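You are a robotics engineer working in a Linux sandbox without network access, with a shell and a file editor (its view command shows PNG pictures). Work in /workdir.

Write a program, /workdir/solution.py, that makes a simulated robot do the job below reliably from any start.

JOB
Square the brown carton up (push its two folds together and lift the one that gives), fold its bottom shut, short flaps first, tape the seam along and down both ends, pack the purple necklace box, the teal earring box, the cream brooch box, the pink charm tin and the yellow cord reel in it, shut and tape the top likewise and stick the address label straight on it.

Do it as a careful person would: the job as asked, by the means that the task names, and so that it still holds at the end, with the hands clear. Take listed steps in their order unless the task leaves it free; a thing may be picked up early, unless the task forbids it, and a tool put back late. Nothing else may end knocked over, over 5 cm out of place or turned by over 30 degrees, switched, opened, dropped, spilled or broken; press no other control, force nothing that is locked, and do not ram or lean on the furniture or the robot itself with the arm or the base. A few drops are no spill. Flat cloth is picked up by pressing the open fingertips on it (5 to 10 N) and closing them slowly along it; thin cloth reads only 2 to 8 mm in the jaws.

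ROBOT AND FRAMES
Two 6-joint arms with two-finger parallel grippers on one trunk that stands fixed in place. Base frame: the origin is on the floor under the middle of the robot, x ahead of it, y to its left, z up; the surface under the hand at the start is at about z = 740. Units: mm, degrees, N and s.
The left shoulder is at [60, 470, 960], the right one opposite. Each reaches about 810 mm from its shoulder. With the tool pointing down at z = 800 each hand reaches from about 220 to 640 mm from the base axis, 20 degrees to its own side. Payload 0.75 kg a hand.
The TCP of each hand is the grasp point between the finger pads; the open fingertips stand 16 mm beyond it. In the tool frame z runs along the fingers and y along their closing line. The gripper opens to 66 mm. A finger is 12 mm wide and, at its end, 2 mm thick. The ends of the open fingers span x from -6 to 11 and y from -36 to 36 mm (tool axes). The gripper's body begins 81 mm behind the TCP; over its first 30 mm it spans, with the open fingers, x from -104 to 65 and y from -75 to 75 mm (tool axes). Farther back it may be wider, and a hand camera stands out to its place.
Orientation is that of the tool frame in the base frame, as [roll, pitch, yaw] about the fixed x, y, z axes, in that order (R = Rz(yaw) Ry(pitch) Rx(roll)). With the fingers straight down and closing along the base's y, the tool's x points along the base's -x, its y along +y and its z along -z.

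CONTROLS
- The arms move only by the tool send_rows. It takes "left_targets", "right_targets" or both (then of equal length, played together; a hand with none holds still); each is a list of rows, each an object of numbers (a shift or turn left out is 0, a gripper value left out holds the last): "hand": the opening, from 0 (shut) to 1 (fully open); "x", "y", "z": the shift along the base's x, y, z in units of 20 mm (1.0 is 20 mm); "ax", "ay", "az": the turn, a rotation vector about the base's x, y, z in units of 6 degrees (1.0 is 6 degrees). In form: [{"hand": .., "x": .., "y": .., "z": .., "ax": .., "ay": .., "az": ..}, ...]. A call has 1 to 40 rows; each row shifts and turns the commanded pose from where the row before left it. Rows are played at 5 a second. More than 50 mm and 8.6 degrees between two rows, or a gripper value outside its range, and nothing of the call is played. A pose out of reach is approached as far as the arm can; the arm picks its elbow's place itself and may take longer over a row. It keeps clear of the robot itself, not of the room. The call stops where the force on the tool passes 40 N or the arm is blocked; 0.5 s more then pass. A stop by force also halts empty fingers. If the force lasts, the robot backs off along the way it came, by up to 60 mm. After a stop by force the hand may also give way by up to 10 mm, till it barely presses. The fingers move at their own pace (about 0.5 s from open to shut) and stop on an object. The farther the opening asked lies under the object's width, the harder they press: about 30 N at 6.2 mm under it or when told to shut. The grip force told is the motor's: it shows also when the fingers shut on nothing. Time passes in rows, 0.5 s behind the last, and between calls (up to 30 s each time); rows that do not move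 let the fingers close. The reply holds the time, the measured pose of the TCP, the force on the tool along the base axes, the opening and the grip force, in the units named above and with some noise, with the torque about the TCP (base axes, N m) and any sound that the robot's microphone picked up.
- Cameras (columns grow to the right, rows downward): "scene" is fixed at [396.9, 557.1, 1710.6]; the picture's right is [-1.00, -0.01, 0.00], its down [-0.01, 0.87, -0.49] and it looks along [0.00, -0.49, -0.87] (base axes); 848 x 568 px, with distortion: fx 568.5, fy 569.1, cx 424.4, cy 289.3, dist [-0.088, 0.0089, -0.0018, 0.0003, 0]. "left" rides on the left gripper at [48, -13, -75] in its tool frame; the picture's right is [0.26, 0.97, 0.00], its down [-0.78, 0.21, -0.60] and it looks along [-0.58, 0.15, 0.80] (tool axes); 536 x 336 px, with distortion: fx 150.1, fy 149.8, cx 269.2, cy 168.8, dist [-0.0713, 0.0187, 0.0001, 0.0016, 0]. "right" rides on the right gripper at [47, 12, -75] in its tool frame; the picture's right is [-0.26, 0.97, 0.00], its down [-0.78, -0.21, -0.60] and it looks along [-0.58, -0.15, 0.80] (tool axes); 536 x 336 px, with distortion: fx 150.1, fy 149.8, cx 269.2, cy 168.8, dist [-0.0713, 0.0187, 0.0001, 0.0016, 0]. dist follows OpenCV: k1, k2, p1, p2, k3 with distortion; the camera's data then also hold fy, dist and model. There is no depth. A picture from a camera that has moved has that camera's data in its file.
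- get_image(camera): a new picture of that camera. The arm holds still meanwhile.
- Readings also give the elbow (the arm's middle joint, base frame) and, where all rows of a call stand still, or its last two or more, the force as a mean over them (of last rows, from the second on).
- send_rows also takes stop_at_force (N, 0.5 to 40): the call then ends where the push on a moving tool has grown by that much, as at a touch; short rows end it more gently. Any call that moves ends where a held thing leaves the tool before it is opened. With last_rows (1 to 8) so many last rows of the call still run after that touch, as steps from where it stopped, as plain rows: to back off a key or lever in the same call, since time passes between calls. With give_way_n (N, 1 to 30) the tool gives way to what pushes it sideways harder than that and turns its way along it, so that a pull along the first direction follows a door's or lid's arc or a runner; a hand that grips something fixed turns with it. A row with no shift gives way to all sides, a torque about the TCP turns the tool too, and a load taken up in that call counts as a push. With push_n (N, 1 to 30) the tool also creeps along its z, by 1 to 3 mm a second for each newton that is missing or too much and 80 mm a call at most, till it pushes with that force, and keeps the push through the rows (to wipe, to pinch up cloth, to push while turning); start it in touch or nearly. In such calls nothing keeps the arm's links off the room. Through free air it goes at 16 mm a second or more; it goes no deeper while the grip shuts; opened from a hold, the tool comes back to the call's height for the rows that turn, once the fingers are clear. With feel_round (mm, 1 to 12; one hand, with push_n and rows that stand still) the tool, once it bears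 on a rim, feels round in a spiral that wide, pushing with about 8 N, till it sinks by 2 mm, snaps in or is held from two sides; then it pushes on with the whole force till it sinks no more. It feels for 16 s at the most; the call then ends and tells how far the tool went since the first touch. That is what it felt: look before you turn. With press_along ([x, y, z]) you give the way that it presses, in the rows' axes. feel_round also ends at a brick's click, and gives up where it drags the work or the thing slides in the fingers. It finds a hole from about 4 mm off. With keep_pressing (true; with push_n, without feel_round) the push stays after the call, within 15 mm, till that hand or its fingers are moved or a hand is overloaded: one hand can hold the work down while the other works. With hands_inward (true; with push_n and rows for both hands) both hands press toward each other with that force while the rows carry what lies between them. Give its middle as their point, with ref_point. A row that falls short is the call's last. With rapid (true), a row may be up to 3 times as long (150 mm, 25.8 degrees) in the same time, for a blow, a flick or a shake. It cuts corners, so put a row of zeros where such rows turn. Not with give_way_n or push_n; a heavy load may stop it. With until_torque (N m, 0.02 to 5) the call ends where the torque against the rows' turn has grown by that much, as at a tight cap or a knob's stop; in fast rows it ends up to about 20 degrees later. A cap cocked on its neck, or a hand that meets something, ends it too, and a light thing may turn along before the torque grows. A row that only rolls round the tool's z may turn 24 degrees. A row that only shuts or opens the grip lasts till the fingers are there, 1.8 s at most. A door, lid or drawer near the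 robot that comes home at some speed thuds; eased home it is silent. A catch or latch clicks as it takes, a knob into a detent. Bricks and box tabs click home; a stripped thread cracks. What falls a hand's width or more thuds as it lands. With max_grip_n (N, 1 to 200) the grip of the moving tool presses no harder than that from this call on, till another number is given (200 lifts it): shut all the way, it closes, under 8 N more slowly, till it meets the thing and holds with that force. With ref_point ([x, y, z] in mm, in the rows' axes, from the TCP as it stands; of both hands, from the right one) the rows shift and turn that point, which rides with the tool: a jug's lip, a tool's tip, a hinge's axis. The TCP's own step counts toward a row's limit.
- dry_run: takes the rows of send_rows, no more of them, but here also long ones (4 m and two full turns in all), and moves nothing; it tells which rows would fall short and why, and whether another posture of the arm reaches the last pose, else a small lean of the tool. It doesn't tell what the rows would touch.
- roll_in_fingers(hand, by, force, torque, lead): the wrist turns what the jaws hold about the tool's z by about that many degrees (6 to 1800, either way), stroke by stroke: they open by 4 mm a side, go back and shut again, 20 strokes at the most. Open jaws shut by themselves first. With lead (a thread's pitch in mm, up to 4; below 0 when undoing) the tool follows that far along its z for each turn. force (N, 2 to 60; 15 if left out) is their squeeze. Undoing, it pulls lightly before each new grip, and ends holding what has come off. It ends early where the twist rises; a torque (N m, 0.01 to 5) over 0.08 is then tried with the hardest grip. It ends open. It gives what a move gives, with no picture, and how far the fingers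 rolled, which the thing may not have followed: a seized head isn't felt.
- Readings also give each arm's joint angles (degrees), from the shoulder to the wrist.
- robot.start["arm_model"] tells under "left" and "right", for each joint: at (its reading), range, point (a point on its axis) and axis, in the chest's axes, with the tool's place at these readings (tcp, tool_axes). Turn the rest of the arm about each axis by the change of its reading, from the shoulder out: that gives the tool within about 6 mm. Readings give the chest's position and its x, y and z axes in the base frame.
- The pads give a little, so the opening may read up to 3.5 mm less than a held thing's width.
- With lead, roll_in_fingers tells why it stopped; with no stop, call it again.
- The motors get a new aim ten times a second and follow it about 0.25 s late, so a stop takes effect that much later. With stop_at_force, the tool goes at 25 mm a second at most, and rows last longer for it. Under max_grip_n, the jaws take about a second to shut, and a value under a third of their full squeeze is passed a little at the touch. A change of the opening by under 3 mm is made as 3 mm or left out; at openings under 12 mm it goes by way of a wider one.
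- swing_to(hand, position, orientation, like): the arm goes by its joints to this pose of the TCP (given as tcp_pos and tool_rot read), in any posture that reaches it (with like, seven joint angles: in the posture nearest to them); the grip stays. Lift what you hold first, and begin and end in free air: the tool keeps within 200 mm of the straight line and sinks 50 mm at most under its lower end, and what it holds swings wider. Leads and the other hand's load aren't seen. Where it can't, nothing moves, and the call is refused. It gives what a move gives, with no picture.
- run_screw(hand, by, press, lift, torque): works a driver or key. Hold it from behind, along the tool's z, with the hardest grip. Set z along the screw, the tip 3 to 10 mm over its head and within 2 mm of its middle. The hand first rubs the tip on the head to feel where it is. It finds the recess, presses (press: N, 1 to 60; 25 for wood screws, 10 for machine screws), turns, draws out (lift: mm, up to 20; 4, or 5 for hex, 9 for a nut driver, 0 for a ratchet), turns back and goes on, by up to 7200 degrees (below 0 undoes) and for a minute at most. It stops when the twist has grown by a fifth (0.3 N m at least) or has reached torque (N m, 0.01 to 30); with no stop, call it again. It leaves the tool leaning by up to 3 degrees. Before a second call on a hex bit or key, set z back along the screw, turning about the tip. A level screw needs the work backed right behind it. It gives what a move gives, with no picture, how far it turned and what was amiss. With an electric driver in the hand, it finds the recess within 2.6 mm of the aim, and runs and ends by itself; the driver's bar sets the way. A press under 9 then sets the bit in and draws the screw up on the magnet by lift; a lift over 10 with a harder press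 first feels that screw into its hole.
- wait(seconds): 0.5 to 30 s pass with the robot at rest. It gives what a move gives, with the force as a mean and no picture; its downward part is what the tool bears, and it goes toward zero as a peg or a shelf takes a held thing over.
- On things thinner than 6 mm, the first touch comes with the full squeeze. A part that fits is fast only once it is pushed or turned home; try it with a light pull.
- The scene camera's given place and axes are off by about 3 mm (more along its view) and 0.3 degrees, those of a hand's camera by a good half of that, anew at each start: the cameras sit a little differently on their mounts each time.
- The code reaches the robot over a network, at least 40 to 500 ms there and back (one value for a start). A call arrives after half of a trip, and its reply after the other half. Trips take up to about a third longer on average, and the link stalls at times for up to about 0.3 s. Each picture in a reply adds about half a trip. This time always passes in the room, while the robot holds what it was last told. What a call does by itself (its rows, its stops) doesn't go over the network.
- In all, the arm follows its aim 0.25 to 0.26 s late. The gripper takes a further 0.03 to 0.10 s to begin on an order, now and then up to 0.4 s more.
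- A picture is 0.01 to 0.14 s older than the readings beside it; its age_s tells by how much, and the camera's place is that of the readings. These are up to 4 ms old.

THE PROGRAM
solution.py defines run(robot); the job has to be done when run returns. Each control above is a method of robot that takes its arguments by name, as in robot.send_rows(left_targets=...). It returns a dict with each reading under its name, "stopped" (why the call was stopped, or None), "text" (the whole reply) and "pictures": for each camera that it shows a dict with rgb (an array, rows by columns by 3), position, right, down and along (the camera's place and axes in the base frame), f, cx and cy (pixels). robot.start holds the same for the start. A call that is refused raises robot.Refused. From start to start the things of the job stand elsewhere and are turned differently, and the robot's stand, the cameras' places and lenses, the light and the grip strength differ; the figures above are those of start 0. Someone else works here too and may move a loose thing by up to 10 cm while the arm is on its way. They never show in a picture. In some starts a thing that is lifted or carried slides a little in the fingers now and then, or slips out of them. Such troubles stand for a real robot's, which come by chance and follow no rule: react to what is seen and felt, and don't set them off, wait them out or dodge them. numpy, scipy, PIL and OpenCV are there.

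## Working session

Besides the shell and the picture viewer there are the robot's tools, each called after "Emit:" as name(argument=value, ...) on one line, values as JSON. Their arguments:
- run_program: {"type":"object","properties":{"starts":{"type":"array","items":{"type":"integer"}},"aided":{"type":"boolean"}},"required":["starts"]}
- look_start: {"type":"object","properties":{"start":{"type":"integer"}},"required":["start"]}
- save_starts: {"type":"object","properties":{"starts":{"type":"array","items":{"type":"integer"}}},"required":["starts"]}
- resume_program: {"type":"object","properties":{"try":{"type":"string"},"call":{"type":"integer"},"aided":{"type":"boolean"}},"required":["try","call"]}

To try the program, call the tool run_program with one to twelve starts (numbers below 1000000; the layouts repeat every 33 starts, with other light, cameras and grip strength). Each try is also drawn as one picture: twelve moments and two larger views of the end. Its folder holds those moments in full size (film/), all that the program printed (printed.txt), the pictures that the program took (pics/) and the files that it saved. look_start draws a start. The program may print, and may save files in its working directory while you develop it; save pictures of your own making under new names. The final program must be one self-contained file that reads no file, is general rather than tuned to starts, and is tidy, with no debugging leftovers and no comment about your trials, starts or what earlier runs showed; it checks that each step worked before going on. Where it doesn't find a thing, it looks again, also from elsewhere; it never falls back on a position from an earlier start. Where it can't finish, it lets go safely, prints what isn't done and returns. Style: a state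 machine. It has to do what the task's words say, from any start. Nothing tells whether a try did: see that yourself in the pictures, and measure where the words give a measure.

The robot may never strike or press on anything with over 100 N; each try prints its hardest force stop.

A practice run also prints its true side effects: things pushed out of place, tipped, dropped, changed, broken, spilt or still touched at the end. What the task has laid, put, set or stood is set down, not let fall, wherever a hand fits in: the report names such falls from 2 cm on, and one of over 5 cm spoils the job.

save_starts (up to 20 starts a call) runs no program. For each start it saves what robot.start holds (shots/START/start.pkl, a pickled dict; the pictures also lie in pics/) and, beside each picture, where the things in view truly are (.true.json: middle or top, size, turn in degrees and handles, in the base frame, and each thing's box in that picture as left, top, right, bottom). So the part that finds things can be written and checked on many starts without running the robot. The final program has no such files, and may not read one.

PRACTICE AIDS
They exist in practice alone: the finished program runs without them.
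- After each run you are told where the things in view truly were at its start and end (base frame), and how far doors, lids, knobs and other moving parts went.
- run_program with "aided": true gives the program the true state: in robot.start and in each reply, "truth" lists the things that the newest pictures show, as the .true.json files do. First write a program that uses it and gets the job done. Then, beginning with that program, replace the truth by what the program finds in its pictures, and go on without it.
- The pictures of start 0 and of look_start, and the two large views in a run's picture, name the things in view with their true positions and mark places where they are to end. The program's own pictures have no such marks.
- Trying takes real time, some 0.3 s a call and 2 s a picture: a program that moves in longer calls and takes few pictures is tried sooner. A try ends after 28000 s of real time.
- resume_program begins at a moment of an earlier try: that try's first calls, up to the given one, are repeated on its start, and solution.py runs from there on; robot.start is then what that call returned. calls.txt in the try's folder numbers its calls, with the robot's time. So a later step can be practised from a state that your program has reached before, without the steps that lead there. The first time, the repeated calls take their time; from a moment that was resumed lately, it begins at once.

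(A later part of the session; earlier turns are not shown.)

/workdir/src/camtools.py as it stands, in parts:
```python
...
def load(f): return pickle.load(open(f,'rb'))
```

```bash
cd /workdir && ls -la . src exp | head -80
```

```text
.:
total 88
drwxr-xr-x 10 agent agent  4096 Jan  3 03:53 .
drwxr-xr-x 22 root  root   4096 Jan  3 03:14 ..
drwxr-xr-x  2 agent agent  4096 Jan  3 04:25 exp
-rwxr-xr-x  1 agent agent   871 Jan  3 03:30 mont.py
drwxr-xr-x  2 agent agent  4096 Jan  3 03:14 pics
drwxr-xr-x 32 agent agent  4096 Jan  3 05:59 runs
drwxr-xr-x 42 agent agent  4096 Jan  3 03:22 shots
-rw-r--r--  1 agent agent   881 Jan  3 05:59 solution.py
drwxr-xr-x  3 agent agent  4096 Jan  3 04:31 src
drwxr-xr-x  3 agent agent  4096 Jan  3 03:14 start0
drwxr-xr-x  2 agent agent 36864 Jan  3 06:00 states
drwxr-xr-x  2 agent agent  4096 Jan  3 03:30 v

exp:
total 272
drwxr-xr-x  2 agent agent   4096 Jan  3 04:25 .
drwxr-xr-x 10 agent agent   4096 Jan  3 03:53 ..
-rw-r--r--  1 agent agent    668 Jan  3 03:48 a4.py
-rw-r--r--  1 agent agent    881 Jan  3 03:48 a5.py
-rw-r--r--  1 agent agent   4365 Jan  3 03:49 a6.py
-rw-r--r--  1 agent agent   2030 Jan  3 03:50 a7.py
-rw-r--r--  1 agent agent   1778 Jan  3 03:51 a8.py
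-rw-r--r--  1 agent agent   1602 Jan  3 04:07 a9.py
-rw-r--r--  1 agent agent    886 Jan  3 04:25 b1.py
-rw-r--r--  1 agent agent   1105 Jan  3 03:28 e1.py
-rw-r--r--  1 agent agent    689 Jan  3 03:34 e2.py
-rw-r--r--  1 agent agent    963 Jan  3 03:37 e3.py
-rw-r--r--  1 agent agent   1363 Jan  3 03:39 e4.py
-rw-r--r--  1 agent agent    908 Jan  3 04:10 e5.py
-rw-r--r--  1 agent agent   1383 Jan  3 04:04 e6.py
-rw-r--r--  1 agent agent 210986 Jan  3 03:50 hid.pkl

src:
total 56
drwxr-xr-x  3 agent agent 4096 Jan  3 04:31 .
drwxr-xr-x 10 agent agent 4096 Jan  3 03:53 ..
drwxr-xr-x  2 agent agent 4096 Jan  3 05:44 __pycache__
-rw-r--r--  1 agent agent 9510 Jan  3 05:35 arms.py
-rw-r--r--  1 agent agent 1925 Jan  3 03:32 camtools.py
-rw-r--r--  1 agent agent 5110 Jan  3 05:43 dev.py
-rw-r--r--  1 agent agent 5495 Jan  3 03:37 dev0.py
-rw-r--r--  1 agent agent 4147 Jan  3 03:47 geom.py
-rw-r--r--  1 agent agent 3056 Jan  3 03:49 vision0.py
```

```bash
cd /workdir && cat src/geom.py src/arms.py src/dev.py
```

```text
import math
import numpy as np
import cv2
from scipy.spatial.transform import Rotation

X, Y, Z = np.eye(3)


def vec(*a):
    return np.array(a, float)


def unit(v):
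    v = np.asarray(v, float)
    return v / np.linalg.norm(v)


def sind(a):
    return math.sin(math.radians(a))


def cosd(a):
    return math.cos(math.radians(a))


def wrap(a, period=360.0):
    return (a + period / 2) % period - period / 2


def heading(v):
    return math.degrees(math.atan2(v[1], v[0]))


def from_rotvec(v):
    """Rotation matrix of a rotation vector given in degrees."""
    return cv2.Rodrigues(np.radians(np.asarray(v, float)))[0]


def to_rotvec(R):
    return np.degrees(Rotation.from_matrix(R).as_rotvec())


def rot(axis, deg):
    return from_rotvec(unit(axis) * deg)


def pose(p=(0, 0, 0), R=None):
    T = np.eye(4)
    T[:3, 3] = p
    if R is not None:
        T[:3, :3] = R
    return T


def inv(T):
    return pose(-T[:3, :3].T @ T[:3, 3], T[:3, :3].T)


def apply(T, p):
    return np.asarray(p, float) @ T[:3, :3].T + T[:3, 3]


def shifted(T, d):
    return pose(T[:3, 3] + d, T[:3, :3])


def turn_about(point, axis, deg):
    """The motion that turns space about a line."""
    R = rot(axis, deg)
    point = np.asarray(point, float)
    return pose(point - R @ point, R)


def aim(z, x=None, y=None):
    """Tool axes with the fingers along z and the tool's x (or y) as near as can be to the one given."""
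    z = unit(z)
    if y is None:
        y = unit(np.cross(z, x))
    else:
        y = unit(np.asarray(y, float) - z * np.dot(y, z))
    return np.column_stack([np.cross(y, z), y, z])


def gap(A, B):
    """Distance and angle between two poses."""
    return np.linalg.norm(B[:3, 3] - A[:3, 3]), np.linalg.norm(to_rotvec(B[:3, :3] @ A[:3, :3].T))


def blend(A, B, s):
    R = from_rotvec(s * to_rotvec(B[:3, :3] @ A[:3, :3].T)) @ A[:3, :3]
    return pose(A[:3, 3] + s * (B[:3, 3] - A[:3, 3]), R)


# ---------------------------------------------------------------- arm kinematics

SIDE = {"left": 1.0, "right": -1.0}
JOINT_LO = vec(-175, -104, 2, -175, -105, -175)
JOINT_HI = vec(175, 70, 178, 175, 126, 175)
UPPER, FORE, HAND = math.hypot(60, 300), 300.0, 200.0
UPPER_LEAN = math.degrees(math.atan2(60, 300))
TOOL_AT_ZERO = np.array([[0, 0, 1], [0, 1, 0], [-1, 0, 0]], float)


def shoulder(side):
    return vec(60, 470 * SIDE[side], 960)


def forward(side, q):
    """Tool pose, elbow and wrist for six joint angles."""
    m = -SIDE[side]
    R = rot(Z, m * q[0]) @ rot(Y, q[1])
    elbow = shoulder(side) + R @ vec(60, 0, 300)
    R = R @ rot(Y, q[2] - 90)
    wrist = elbow + FORE * R[:, 0]
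    R = R @ rot(X, m * q[3]) @ rot(Y, q[4]) @ rot(X, m * q[5])
    return pose(wrist + HAND * R[:, 0], R @ TOOL_AT_ZERO), elbow, wrist


def inverse(side, T):
    """The elbow-up joint solutions for a tool pose (one for each wrist posture)."""
    m = -SIDE[side]
    w = T[:3, 3] - HAND * T[:3, 2] - shoulder(side)
    d = np.linalg.norm(w)
    if not 60 < d < UPPER + FORE:
        return []
    yaw = heading(w)
    lift = math.degrees(math.acos((UPPER ** 2 + d * d - FORE ** 2) / (2 * UPPER * d)))
    inner = math.degrees(math.acos((UPPER ** 2 + FORE ** 2 - d * d) / (2 * UPPER * FORE)))
    q1 = 90 - math.degrees(math.asin(w[2] / d)) - lift - UPPER_LEAN
    q2 = 180 - inner + UPPER_LEAN
    M = (rot(Z, yaw) @ rot(Y, q1 + q2 - 90)).T @ T[:3, :3] @ TOOL_AT_ZERO.T
    b = math.degrees(math.acos(np.clip(M[0, 0], -1, 1)))
    a = math.degrees(math.atan2(M[1, 0], -M[2, 0]))
    c = math.degrees(math.atan2(M[0, 1], M[0, 2]))
    return [vec(m * yaw, q1, q2, m * a, b, m * c), vec(m * yaw, q1, q2, wrap(m * a + 180), -b, wrap(m * c + 180))]


def jacobian(side, q):
    """Tool twist (mm, degrees) for one degree of each joint."""
    m = -SIDE[side]
    T, elbow, wrist = forward(side, q)
    pitch = rot(Z, m * q[0]) @ Y
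    fore = unit(wrist - elbow)
    axes = [m * Z, pitch, pitch, m * fore, rot(fore, m * q[3]) @ pitch, m * T[:3, 2]]
    points = [shoulder(side), shoulder(side), elbow, wrist, wrist, wrist]
    return np.array([np.r_[np.radians(np.cross(a, T[:3, 3] - p)), a] for a, p in zip(axes, points)]).T
from geom import *

# ---------------------------------------------------------------- arms

FRICTION = vec(0.15, 0.42, 0.05, 0.15, 0.22, 0.2)      # degrees by which a moving joint trails its aim
LOAD_FRICTION = vec(0, 0.09, 0.13, 0, 0, 0)            # and per N m of its load
SAG = vec(0, 0.16, 0.12, 0.45, 0.3, 0)                 # degrees per N m of gravity
GIVE = vec(0.355, 0.16, 0.12, 0.55, 0.3, 3.0)           # degrees per N m that the tool puts on its work
OPEN = 66.0


class Trouble(Exception):
    """A step did not work."""


def gravity(side, q):
    """Rough torque (N m) that the arm's own weight puts on each joint."""
    T, elbow, wrist = forward(side, q)
    axes = jacobian(side, q)[3:].T
    s = shoulder(side)
    masses = [((s + elbow) / 2, 0.8, 1), ((elbow + wrist) / 2, 0.9, 2), (wrist + T[:3, 2] * 90 - T[:3, 0] * 15, 0.9, 5)]
    return np.array([sum(axes[j] @ np.cross((c - p) / 1000, -9.81 * m * Z) for c, m, last in masses if j <= last)
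                     for j, p in enumerate([s, s, elbow, wrist, wrist, wrist])])


class Arm:
    """One arm: turns true poses of the tool into commands, and its readings into true poses."""

    weight = 0.0

    def __init__(self, side, reply):
        self.side = side
        self.offsets = np.zeros(6)
        self.mount = np.eye(4)
        self.read(reply)
        self.opening = OPEN
        self.drift = np.zeros(6)
        self.push = np.zeros(3)
        self.command = forward(side, self.q - SAG * gravity(side, self.q))[0]
        self.aimed = self.q.copy()
        self.lost = False

    def read(self, reply):
        s = self.side
        self.raw = pose(reply[s + "_tcp_pos"], Rotation.from_euler("xyz", reply[s + "_tool_rot"], degrees=True).as_matrix())
        self.q = np.delete(np.array(reply[s + "_joint angles"], float), 2)
        self.force = np.array(reply.get(s + "_mean force", reply[s + "_force"]), float)
        self.torque = np.array(reply[s + "_torque"], float)
        self.jaws = reply[s + "_finger_gap"]
        self.squeeze = reply[s + "_gripper_force"]

    def true(self, q):
        return forward(self.side, q + self.offsets)[0] @ self.mount

    @property
    def at(self):
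        """Where the tool truly is."""
        return self.true(self.q) @ inv(forward(self.side, self.q)[0]) @ self.raw

    @property
    def goal(self):
        """Where the tool was last sent."""
        return self.true(self.aimed)

    def solve(self, T, near=None):
        """Joint readings that put the tool at a true pose; None if it is out of reach."""
        near = self.aimed if near is None else near
        found = [q - self.offsets for q in inverse(self.side, T @ inv(self.mount))]
        if not found:
            return None
        q = min(found, key=lambda q: np.abs(q - near).sum())
        return q if np.all(q > JOINT_LO + [1, 1, 12, 1, 1, 1]) and np.all(q < JOINT_HI - 1.5) else None

    def plan(self, run, lag=1.0):
        """Commands for a run of joint readings and pushes, with friction and sag allowed for."""
        out, last, drift = [], self.aimed, self.drift
        for q, push in run:
            drift = np.clip(drift + (q - last) / 0.2, -1, 1)
            g = gravity(self.side, q)
            lead = lag * drift * (FRICTION + LOAD_FRICTION * np.abs(g)) - SAG * g
            lead += GIVE * np.degrees((push + self.weight * Z) @ jacobian(self.side, q)[:3]) / 1000
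            out.append((forward(self.side, q + lead)[0], q, drift, push))
            last = q
        return out

    def halted(self, way, reason):
        """A touch leaves the command on its way, as far as the tool got; other stops make it the measured pose."""
        if "measured one" in reason:
            self.command = self.raw.copy()
        else:
            fine = [blend(A, B, s) for A, B in zip(way, way[1:]) for s in np.linspace(0, 1, 8)]
            lead = way[0][:3, 3] - forward(self.side, self.aimed)[0][:3, 3]
            ahead = unit(way[-1][:3, 3] - way[0][:3, 3] + 1e-9)
            here = shifted(self.raw, lead - ahead * (lead @ ahead))
            self.command = min(fine, key=lambda T: np.dot(gap(T, here), (1, 0.5)))
        self.aimed = self.q.copy()
        self.push = np.zeros(3)
        self.lost = True

    def resync(self):
        """In free air, what the tool is off its aim tells how far the robot's command has strayed."""
        aimed = forward(self.side, self.aimed)[0]
        self.command = pose(self.command[:3, 3] + self.raw[:3, 3] - aimed[:3, 3],
                            self.command[:3, :3] @ aimed[:3, :3].T @ self.raw[:3, :3])
        self.aimed = self.q.copy()
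        self.lost = False


class Hands:
    """Moves one or both arms along true poses."""

    def __init__(self, robot):
        self.robot = robot
        self.reply = robot.start
        self.arm = {side: Arm(side, robot.start) for side in SIDE}

    def call(self, name, **arguments):
        reply = getattr(self.robot, name)(**arguments)
        if "t" in reply:
            self.reply = reply
            for arm in self.arm.values():
                arm.read(reply)
        return reply

    def play(self, joints, jaws, lag=1.0, **options):
        """Plays runs of joint readings. Gives the reason if the robot stopped."""
        plans = {s: self.arm[s].plan(run, lag) for s, run in joints.items()}
        steps = {s: [] for s in plans}
        last = {s: self.arm[s].command for s in plans}
        for i in range(len(next(iter(plans.values())))):
            n = max(max(d / 48, a / 8.4) for d, a in (gap(last[s], plans[s][i][0]) for s in plans))
            n = max(1, math.ceil(n))
            for s in plans:
                steps[s] += [(blend(last[s], plans[s][i][0], (k + 1) / n),) + plans[s][i][1:] for k in range(n)]
                last[s] = plans[s][i][0]
        for s, opening in jaws.items():
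            self.arm[s].opening = opening
        count = len(next(iter(steps.values())))
        size = math.ceil(count / math.ceil(count / 40))
        for i in range(0, count, size):
            ways = {s: [self.arm[s].command] + [step[0] for step in steps[s][i:i + size]] for s in steps}
            rows = {s + "_targets": [self.row(A, B, jaws.get(s)) for A, B in zip(w, w[1:])] for s, w in ways.items()}
            reply = self.call("send_rows", **rows, **options)
            for s in steps:
                arm = self.arm[s]
                if reply["stopped"]:
                    arm.halted(ways[s], reply["stopped"])
                else:
                    arm.command, arm.aimed, arm.drift, arm.push = steps[s][i:i + size][-1]
                    arm.lost |= "push_n" in options or "give_way_n" in options
            if reply["stopped"]:
                return reply["stopped"]
        return None

    @staticmethod
    def row(A, B, opening):
        shift = (B[:3, 3] - A[:3, 3]) / 20
        turn = to_rotvec(B[:3, :3] @ A[:3, :3].T) / 6
        row = dict(zip(("x", "y", "z", "ax", "ay", "az"), (round(float(v), 5) for v in (*shift, *turn))))
        if opening is not None:
            row["hand"] = float(np.clip(opening / OPEN, 0, 1))
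        return row

    def move(self, left=None, right=None, step=25.0, turn=7.0, jaws=None, rest=1, push=None, least=1, **options):
        """Takes the tools straight through true poses, at so many mm and degrees a row."""
        jaws = jaws or {}
        ways = {s: w if isinstance(w, list) else [w] for s, w in (("left", left), ("right", right)) if w is not None}
        here = {s: self.arm[s].goal for s in SIDE if s in {*ways, *jaws, *(push or ())}}
        joints = {s: [self.arm[s].aimed] for s in here}
        for i in range(max([len(w) for w in ways.values()], default=0)):
            there = {s: ways[s][min(i, len(ways[s]) - 1)] if s in ways else here[s] for s in here}
            n = max(least, math.ceil(max(max(d / step, a / turn) for d, a in (gap(here[s], there[s]) for s in here)) - 1e-6))
            for s in here:
                for k in range(n):
                    T = blend(here[s], there[s], (k + 1) / n)
                    q = self.arm[s].solve(T, joints[s][-1])
                    if q is None:
                        raise Trouble(f"the {s} hand cannot reach {np.round(T[:3, 3])}")
                    joints[s].append(q)
            here = there
        runs = {}
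        for s, run in joints.items():
            before = self.arm[s].push
            after = np.asarray((push or {}).get(s, before), float)
            run = run[1:] or run * least
            run = [(q, before + (after - before) * (k + 1) / len(run)) for k, q in enumerate(run)]
            runs[s] = run + run[-1:] * rest
        return self.play(runs, jaws, **options)

    def grip(self, left=None, right=None, rest=3, **options):
        jaws = {s: v for s, v in (("left", left), ("right", right)) if v is not None}
        return self.move(jaws=jaws, rest=rest, **options)

    def free(self, left=None, right=None, within=2.5, **options):
        """A move through free air that ends on the pose."""
        ways = {s: w if isinstance(w, list) else [w] for s, w in (("left", left), ("right", right)) if w is not None}
        for attempt in range(3):
            stopped = self.move(**ways, **options)
            if stopped:
                return stopped
            ways = {s: w[-1:] for s, w in ways.items() if gap(self.arm[s].at, w[-1])[0] > within or self.arm[s].lost}
            if not ways or attempt == 2:
                return None
            for s in ways:
                self.arm[s].resync()
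"""Development helpers: resumable state, truth, printing."""
import pickle, os, time, json, sys
from arms import *
from vision0 import *
np.set_printoptions(precision=1, suppress=True, linewidth=200)
CAL = {0: dict(left=([-0.5,-0.4,0.4,2.0,-0.6,0.8],[-2.2,-0.4,1.5,-0.6,-0.3,-2.2]), right=([-1.1,0,0.1,3.2,-1.2,0.5],[3.7,1.9,-1.5,-0.3,-0.8,1.2]))}
def key(r):
    return '/workdir/states/%s_%s_%s.pkl' % (r['t'], '_'.join(map(str, r['left_tcp_pos'])), '_'.join(map(str, r['right_tcp_pos'])))
def nearest(r):
    want = np.array([r['t'], *r['left_tcp_pos'], *r['right_tcp_pos']]); c = []
    for f in os.listdir('/workdir/states'):
        d = np.abs(np.array(f[:-4].split('_'), float) - want)
        if d[0] < 0.35 and d[1:].max() < 1.2: c.append((round(d[0], 1) + (d[1:].max() > 0.55), -os.path.getmtime('/workdir/states/' + f), f))
    return '/workdir/states/' + min(c)[2]
class Bot(Hands):
    def __init__(s, robot):
        super().__init__(robot); s.mem = {}; s.n = 0; s.truth = {}
        if robot.start['t'] > 0:
            st = pickle.load(open(nearest(robot.start), 'rb')); s.arm = st['arm']; s.mem = st['mem']; s.n = st['n']
        else:
            for h, (o, m) in CAL[0].items():
                s.arm[h].offsets = np.array(o, float); s.arm[h].mount = pose(m[:3], from_rotvec(m[3:]))
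        s.L = s.arm['left']; s.R = s.arm['right']
    def call(s, name, **kw):
        s.n += 1
        return super().call(name, **kw)
    def play(s, *a, **kw):
        r = super().play(*a, **kw)
        if r: print('STOP', r[:90])
        pickle.dump(dict(arm=s.arm, mem=s.mem, n=s.n), open(key(s.reply), 'wb'))
        s.last = s.n
        return r
    def pic(s, cam, name=None):
        r = s.call('get_image', camera=cam); p = r['pictures'][cam]
        s.truth = {t['name']: t for t in r.get('truth', [])}
        if name:
            cv2.imwrite(name + '.png', p['rgb'][..., ::-1])
            pickle.dump(dict(pic=p, truth=r.get('truth'), r={k: v for k, v in s.reply.items() if k != 'pictures'}, arm=s.arm), open(name + '.pkl', 'wb'))
        return p
    def show(s, tag='', hands='lr'):
        out = f'[{s.n}] {tag}'
        for h in SIDE:
            if h[0] not in hands: continue
            a = s.arm[h]; T = a.at; G = a.goal
            f = lambda v: ','.join('%.0f' % x for x in v)
            out += f' | {h[0].upper()} p={f(T[:3,3])} e={f(T[:3,3]-G[:3,3])} r={f(to_rotvec(T[:3,:3]@G[:3,:3].T))} F={f(a.force)} j={a.jaws:.0f}'
        print(out)
        snd = [l for l in s.reply['text'].split('\n') if not l.startswith(('left_', 'right_', 'chest', 't:', 'stops so', 'stopped')) and 'allow a turn' not in l]
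        if snd: print('   ', snd)
    def look(s, name=None, cams=('scene',), things=()):
        for c in cams: s.pic(c, name and name + '_' + c[0])
        out = []
        for k, t in s.truth.items():
            if k == 'brown carton': out.insert(0, f"body {np.int32(t['centre'])} yaw {t['yaw']} tilt {t['tilt']}")
            elif 'carton' in k and 'now' in t and (abs(t['now'])>0.5 and 'back wall' not in k):
                out.append(''.join(w[0] for w in k[13:].split()[:2]) + f"={t['now']:g}")
            elif any(n in k for n in things): out.append(str({a: b for a, b in t.items() if a not in ('size',)}))
        print('   ', name, ' '.join(out))
def tip(p, R): return pose(p - 16 * R[:, 2], R)
def place(local, p, R): return pose(np.asarray(p, float) - R @ np.asarray(local, float), R)
ROLLER = vec(141.5, -50, 0)
def gun_pose(p, n, t, a):
    R = np.column_stack([cosd(a) * n - sind(a) * t, sind(a) * n + cosd(a) * t, np.cross(n, t)])
    return place(ROLLER, p, R)
def gun_truth(b):
    t = b.truth.get('red tape gun')
    return t and {k: v for k, v in t.items() if k not in ('name', 'size', 'box')}
CAMS = dict(left=([48, -13, -75], [[0.26, 0.97, 0], [-0.78, 0.21, -0.6], [-0.58, 0.15, 0.8]]), right=([47, 12, -75], [[-0.26, 0.97, 0], [-0.78, -0.21, -0.6], [-0.58, -0.15, 0.8]]))
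def camat(h, p, target, up=-X, low=20):
    """tool pose with the camera at p, the target `low` degrees above the picture's middle"""
    u, _, vt = np.linalg.svd(np.column_stack(CAMS[h][1])); C = u @ vt @ rot(X, low)
    a = unit(target - p); d = unit(-up + a * (up @ a)); W = np.column_stack([np.cross(d, a), d, a])
    return place(CAMS[h][0], p, W @ C.T)
from scipy.optimize import least_squares
def gun_true(b, prior):
    t = b.truth.get('red tape gun')
    if not t: return None
    c = np.array(t['centre']); h = np.array(t['handles'][0]) - c
    def res(v):
        R = from_rotvec(v) @ prior[:3, :3]
        return np.r_[R @ vec(-93.2, -17, 0) - h, np.degrees(np.arccos(np.clip(R[2, 2], -1, 1))) - t['tilt'], wrap(heading(R[:, 0]) - t['yaw']) * np.hypot(*R[:2, 0]), v * 0.05]
    return pose(c, from_rotvec(least_squares(res, vec(.1, .1, .1)).x) @ prior[:3, :3])
def regrasp(b, keep=True):
    g = b.mem['grasp']; G = gun_true(b, b.R.at @ inv(g))
    if G is None: print('   no gun'); return
    d = inv(b.R.at @ inv(g)) @ G
    print('   gun off', to_rotvec(d[:3, :3]), 'roller', apply(G, ROLLER), 'axis', (G[:3, 2] * 57.3))
    if keep: b.mem['grasp'] = inv(G) @ b.R.at
```

```bash
cd /workdir && cat solution.py; cat src/vision0.py; cat mont.py
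```

```text
import sys; sys.path.insert(0,'/workdir/src')
from dev import *
def run(robot):
    b=Bot(robot)
    A=rot(Z,93)@X; H=np.cross(A,Z)
    f=vec(9,0,16)
    L=lambda p,l=23: place(f,p,aim(-Z*cosd(l)-A*sind(l),x=-A)); R=lambda p,l=23: place(f,p,aim(-Z*cosd(l)+A*sind(l),x=A))
    tips=lambda: (apply(b.L.at,f),apply(b.R.at,f))
    pl=apply(b.L.goal,f); D=363
    pl[2]=746.5
    for th,F,s,ll,lr in ((15,16,0,23,23),(25,12,5,23,25),(35,9,30,23,30),(45,6,70,23,35),(55,4,100,24,40),(62,2,120,28,40),(75,0,125,36,45),(90,0,125,41,45),(98,0,125,41,45)):
        l=pl-A*s; r=l-A*(D+max(0,th-45)/5-150+150*cosd(th)); r[2]=741+148*sind(th)
        st=b.move(left=L(l+Z*(ll-23)*0.2,ll),right=R(r,lr),push=dict(left=-A*F,right=A*F),step=8,turn=3); b.show(th); b.look('a%d'%th)
        if st: break
    for k in range(6):
        b.move(right=shifted(b.R.goal,-A*10),step=3); b.look('rel%d'%k)
from geom import *

FINGER = np.array([[x, y, z] for z, xs, ys in ((16, (-4, 9), (0, 2)), (-36, (-27, 23), (3, 24)), (-75, (-27, 23), (5, 26)))
                   for x in xs for y in ys], float)


def finger_points(opening):
    return [(FINGER + [0, opening / 2, 0]) * [1, s, 1] for s in (1, -1)]


class View:
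    """One picture with its lens, its place and the pixels that the robot hides."""

    def __init__(self, picture):
        self.rgb = np.ascontiguousarray(picture["rgb"], np.uint8)
        self.f = vec(picture["f"], picture.get("fy", picture["f"]))
        self.c = vec(picture["cx"], picture["cy"])
        self.dist = np.array(picture.get("dist", np.zeros(5)), float)
        u, _, vt = np.linalg.svd(np.column_stack([picture["right"], picture["down"], picture["along"]]))
        self.T = pose(picture["position"], u @ vt)
        self.h, self.w = self.rgb.shape[:2]
        self.free = np.ones((self.h, self.w), np.uint8)
        self.lab = cv2.GaussianBlur(cv2.cvtColor(self.rgb.astype(np.float32) / 255, cv2.COLOR_RGB2Lab), (0, 0), 0.6)

    def project(self, P, T=None):
        Q = apply(inv(self.T if T is None else T), P)
        z = np.maximum(Q[..., 2], 1.0)
        x, y = Q[..., 0] / z, Q[..., 1] / z
        k1, k2, p1, p2, k3 = self.dist
        r = np.minimum(x * x + y * y, 5.0)
        g = 1 + r * (k1 + r * (k2 + r * k3))
        return np.stack([x * g + 2 * p1 * x * y + p2 * (r + 2 * x * x), y * g + p1 * (r + 2 * y * y) + 2 * p2 * x * y], -1) * self.f + self.c

    def rays(self, uv, T=None):
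        K = np.array([[self.f[0], 0, self.c[0]], [0, self.f[1], self.c[1]], [0, 0, 1]])
        n = cv2.undistortPointsIter(np.asarray(uv, float).reshape(-1, 1, 2), K, self.dist, None, None, (3, 40, 1e-8))
        return np.column_stack([n.reshape(-1, 2), np.ones(len(n))]) @ (self.T if T is None else T)[:3, :3].T

    def on_level(self, uv, z):
        d = self.rays(uv)
        return self.T[:3, 3] + d * ((z - self.T[2, 3]) / d[:, 2])[:, None]

    def sees(self, uv, margin=3):
        u, v = np.round(np.clip(uv, -1e4, 1e4)).astype(int).T
        ok = (u >= margin) & (v >= margin) & (u < self.w - margin) & (v < self.h - margin)
        ok[ok] = self.free[v[ok], u[ok]] > 0
        return ok

    def sample(self, uv, image=None):
        uv = np.asarray(uv, np.float32)
        flat = uv.reshape(-1, uv.shape[-2], 2)
        out = cv2.remap(self.lab if image is None else image, flat[..., 0], flat[..., 1], cv2.INTER_LINEAR, borderMode=cv2.BORDER_REPLICATE)
        return out.reshape(uv.shape[:-1] + out.shape[2:])

    def profiles(self, uv, normal, reach, step=0.5):
        """Colour gradient across each edge point, from -reach to reach pixels."""
        s = np.arange(-reach - 1, reach + 1 + step / 2, step)
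        along = normal[:, ::-1] * [1, -1]
        line = uv[:, None] + normal[:, None] * s[None, :, None]
        colour = sum(self.sample(line + along[:, None] * k) for k in (-2, -1, 0, 1, 2)) / 5
        k = int(round(1 / step))
        return s[k:-k], (colour[:, 2 * k:] - colour[:, :-2 * k]) / 2
#!/usr/bin/env python3
"""mont.py out cols scale file[:x0,y0,x1,y1] ..."""
import sys, cv2, numpy as np, os
out, cols, sc = sys.argv[1], int(sys.argv[2]), float(sys.argv[3])
ims=[]
for f in sys.argv[4:]:
    crop=None
    if ':' in f: f,c=f.split(':'); crop=list(map(int,c.split(',')))
    im=cv2.imread(f)
    if im is None: print('missing',f); continue
    if crop: im=im[crop[1]:crop[3],crop[0]:crop[2]]
    im=cv2.resize(im,None,fx=sc,fy=sc,interpolation=cv2.INTER_CUBIC if sc>=1 else cv2.INTER_AREA)
    cv2.putText(im,os.path.basename(f)[:-4],(4,14),0,0.5,(0,255,255),1)
    ims.append(im)
h=max(i.shape[0] for i in ims); w=max(i.shape[1] for i in ims)
rows=(len(ims)+cols-1)//cols
W=np.zeros((rows*h,cols*w,3),np.uint8)
for k,im in enumerate(ims): W[(k//cols)*h:(k//cols)*h+im.shape[0],(k%cols)*w:(k%cols)*w+im.shape[1]]=im
cv2.imwrite('/workdir/v/'+out+'.png',W)
```

View /workdir/start0/pics/000_scene.png

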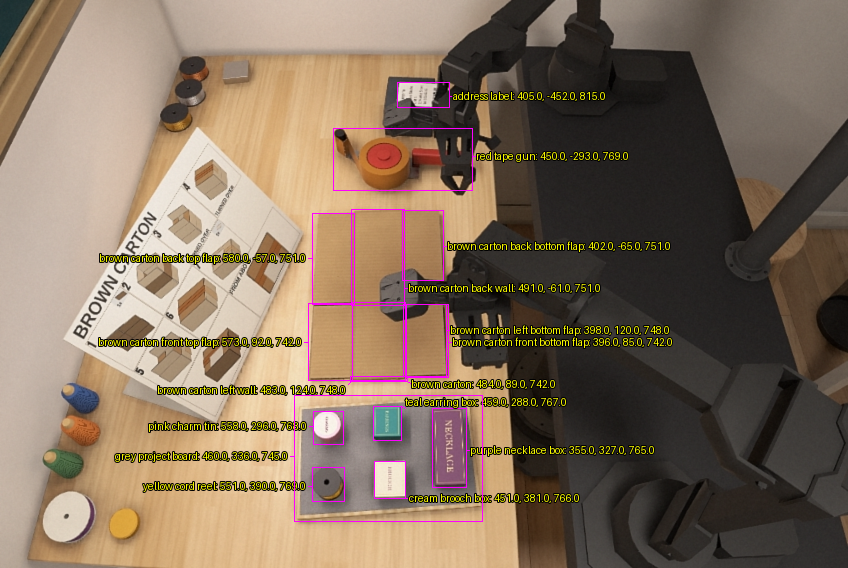

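```bash
cd /workdir && cat shots/0/pics/*scene*.true.json | python3 -c "
import json,sys
d=json.load(sys.stdin)
for t in (d if isinstance(d,list) else d.get('things',d)): print(t)
"; ls runs/030_start0 runs/030_start0/film; cat runs/030_start0/printed.txt | cut -c1-220
```

```text
{'name': 'brown carton', 'centre': [484.0, 89.0, 742.0], 'size': [220.0, 101.0, 4.0], 'yaw': -87.0, 'tilt': 0, 'foot_top_z': [740.0, 743.0], 'box': [350, 376, 407, 381]}
{'name': 'purple necklace box', 'centre': [355.0, 327.0, 765.0], 'size': [125.0, 50.0, 28.0], 'yaw': 92.0, 'tilt': 0, 'foot_top_z': [751.0, 779.0], 'box': [432, 408, 466, 487]}
{'name': 'teal earring box', 'centre': [459.0, 288.0, 767.0], 'size': [52.0, 46.0, 32.0], 'yaw': 92.0, 'tilt': 0, 'foot_top_z': [751.0, 783.0], 'box': [373, 406, 401, 440]}
{'name': 'cream brooch box', 'centre': [451.0, 381.0, 766.0], 'size': [56.0, 50.0, 30.0], 'yaw': 92.0, 'tilt': 0, 'foot_top_z': [751.0, 781.0], 'box': [374, 461, 405, 498]}
{'name': 'pink charm tin', 'centre': [558.0, 296.0, 768.0], 'size': [48.0, 48.0, 35.0], 'yaw': 95.0, 'tilt': 0, 'foot_top_z': [751.0, 786.0], 'box': [313, 411, 343, 444]}
{'name': 'yellow cord reel', 'centre': [551.0, 390.0, 769.0], 'size': [46.0, 46.0, 36.0], 'yaw': 95.0, 'tilt': 0, 'foot_top_z': [751.0, 787.0], 'box': [312, 467, 344, 501]}
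{'name': 'address label', 'centre': [405.0, -452.0, 815.0], 'size': [76.0, 114.0, 0.0], 'yaw': -93.0, 'tilt': 0, 'foot_top_z': [814.0, 816.0], 'box': [397, 82, 449, 107]}
{'name': 'brown carton back bottom flap', 'centre': [402.0, -65.0, 751.0], 'handles': [[374.0, -102.0, 751.0]], 'moves': 'turns', 'axis': [0.04, -1.0, 0.0], 'pivot': [440.0, -63.0, 751.0], 'now': 0.0, 'shut_open': [90.0, 0.0], 'box': [402, 210, 443, 280]}
{'name': 'brown carton back wall', 'centre': [491.0, -61.0, 751.0], 'moves': 'turns', 'axis': [-1.0, -0.04, 0.0], 'pivot': [496.0, -171.0, 749.0], 'now': 178.0, 'shut_open': [90.0, 0.0], 'box': [351, 209, 404, 305]}
{'name': 'brown carton front bottom flap', 'centre': [396.0, 85.0, 742.0], 'handles': [[364.0, 119.0, 742.0]], 'moves': 'turns', 'axis': [-0.04, 1.0, 0.0], 'pivot': [434.0, 86.0, 742.0], 'now': 0.0, 'shut_open': [90.0, 0.0], 'box': [406, 304, 448, 377]}
{'name': 'brown carton left bottom flap', 'centre': [398.0, 120.0, 748.0], 'handles': [[369.0, 95.0, 749.0]], 'moves': 'turns', 'axis': [0.04, -1.0, 0.03], 'pivot': [436.0, 122.0, 748.0], 'now': 0.0, 'shut_open': [90.0, 0.0], 'box': [403, 304, 446, 376]}
{'name': 'brown carton back top flap', 'centre': [580.0, -57.0, 751.0], 'handles': [[610.0, -56.0, 751.0]], 'moves': 'turns', 'axis': [-0.04, 1.0, 0.0], 'pivot': [542.0, -59.0, 751.0], 'now': 0.0, 'shut_open': [90.0, 0.0], 'box': [312, 213, 354, 304]}
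{'name': 'brown carton left wall', 'centre': [483.0, 124.0, 748.0], 'moves': 'turns', 'axis': [-1.0, -0.04, 0.0], 'pivot': [486.0, 49.0, 749.0], 'now': 2.0, 'shut_open': [90.0, 0.0], 'box': [352, 302, 405, 380]}
{'name': 'red tape gun', 'centre': [450.0, -293.0, 769.0], 'size': [307.0, 125.0, 58.0], 'yaw': -3.0, 'tilt': 0, 'foot_top_z': [740.0, 798.0], 'handles': [[356.0, -305.0, 769.0]], 'box': [333, 128, 472, 190]}
{'name': 'grey project board', 'centre': [460.0, 336.0, 745.0], 'size': [190.0, 300.0, 11.0], 'yaw': 95.0, 'tilt': 0, 'foot_top_z': [740.0, 751.0], 'box': [294, 395, 482, 521]}
{'name': 'brown carton front top flap', 'centre': [573.0, 92.0, 742.0], 'handles': [[603.0, 94.0, 742.0]], 'moves': 'turns', 'axis': [0.04, -1.0, 0.0], 'pivot': [535.0, 91.0, 742.0], 'now': 0.0, 'shut_open': [90.0, 0.0], 'box': [308, 303, 352, 380]}
runs/030_start0:
a15_s.pkl
a15_s.png
a25_s.pkl
a25_s.png
a35_s.pkl
a35_s.png
a45_s.pkl
a45_s.png
a55_s.pkl
a55_s.png
a62_s.pkl
a62_s.png
a75_s.pkl
a75_s.png
a90_s.pkl
a90_s.png
a98_s.pkl
a98_s.png
calls.txt
film
film.png
pics
printed.txt
rel0_s.pkl
rel0_s.png
rel1_s.pkl
rel1_s.png
rel2_s.pkl
rel2_s.png
rel3_s.pkl
rel3_s.png
rel4_s.pkl
rel4_s.png
rel5_s.pkl
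rel5_s.png
solution.py

runs/030_start0/film:
00_26s.png
01_30s.png
02_35s.png
03_37s.png
04_42s.png
05_44s.png
06_49s.png
07_51s.png
08_56s.png
09_58s.png
10_63s.png
11_63s.png
[20] 15 | L p=467,211,755 e=-2,-2,-2 r=-0,-0,-0 F=12,9,-6 j=66 | R p=490,-179,786 e=2,-5,-5 r=-0,-0,0 F=1,-19,-8 j=66
    a15 body [475  89 743] yaw -87.0 tilt 1 lw=11.8
[22] 25 | L p=468,211,756 e=-1,3,-2 r=0,0,-0 F=-16,20,3 j=66 | R p=489,-171,813 e=1,-1,-1 r=-0,-0,0 F=-1,-11,-6 j=66
    a25 body [476  88 743] yaw -87.0 tilt 0 lw=23.4
[24] 35 | L p=472,189,755 e=2,6,-3 r=0,0,-0 F=-15,22,8 j=66 | R p=488,-182,835 e=-2,1,-0 r=0,-0,0 F=14,-2,-3 j=66
    a35 body [481  66 743] yaw -87.0 tilt 0 lw=33.3
[26] 45 | L p=475,150,756 e=3,7,-2 r=0,-0,-0 F=-15,22,9 j=66 | R p=491,-206,854 e=1,0,1 r=0,-0,0 F=15,1,-3 j=66
    a45 body [483  27 743] yaw -87.0 tilt 1 lw=43.2
[28] 55 | L p=479,122,756 e=5,9,-2 r=0,-0,-0 F=-15,21,8 j=66 | R p=491,-220,869 e=0,-1,0 r=0,-0,-0 F=14,0,-2 j=66
    a55 body [487  -3 743] yaw -87.0 tilt 1 lw=52.1
[30] 62 | L p=482,101,755 e=7,7,-2 r=0,-0,0 F=-5,15,10 j=66 | R p=492,-229,878 e=1,-4,-1 r=0,-0,0 F=4,-2,-3 j=66
    a62 body [492 -23 744] yaw -87.0 tilt 1 lw=58 fb=0.7
[32] 75 | L p=483,101,754 e=8,10,-2 r=0,-0,1 F=1,6,12 j=66 | R p=494,-206,890 e=4,-5,1 r=0,-1,-0 F=-10,-7,6 j=66
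    a75 body [493 -25 744] yaw -86.0 tilt 1 lw=69.3 fb=0.7
[34] 90 | L p=481,86,766 e=6,-5,10 r=-1,-1,0 F=12,-11,12 j=66 | R p=492,-167,900 e=4,-1,6 r=1,-0,-1 F=-11,-7,8 j=66
    a90 body [492 -38 742] yaw -85.0 tilt 0 lw=90 fb=0.6
[36] 98 | L p=475,91,753 e=0,1,-3 r=-0,0,0 F=3,-3,4 j=66 | R p=490,-145,898 e=3,1,6 r=1,0,-0 F=-11,-8,9 j=66
    a98 body [492 -38 742] yaw -85.0 tilt 0 lw=98 fb=0.6
    rel0 body [489 -34 771] yaw -87.0 tilt 15 lw=74.9 fb=0.6
    rel1 body [489 -34 768] yaw -87.0 tilt 14 lw=70.4 fb=0.6
    rel2 body [489 -35 761] yaw -87.0 tilt 10 lw=70.4 fb=0.6
    rel3 body [489 -36 756] yaw -87.0 tilt 7 lw=70.4 fb=0.6
    rel4 body [489 -36 750] yaw -87.0 tilt 4 lw=70.4 fb=0.6
    rel5 body [489 -36 745] yaw -87.0 tilt 2 lw=70.4 fb=0.6
```

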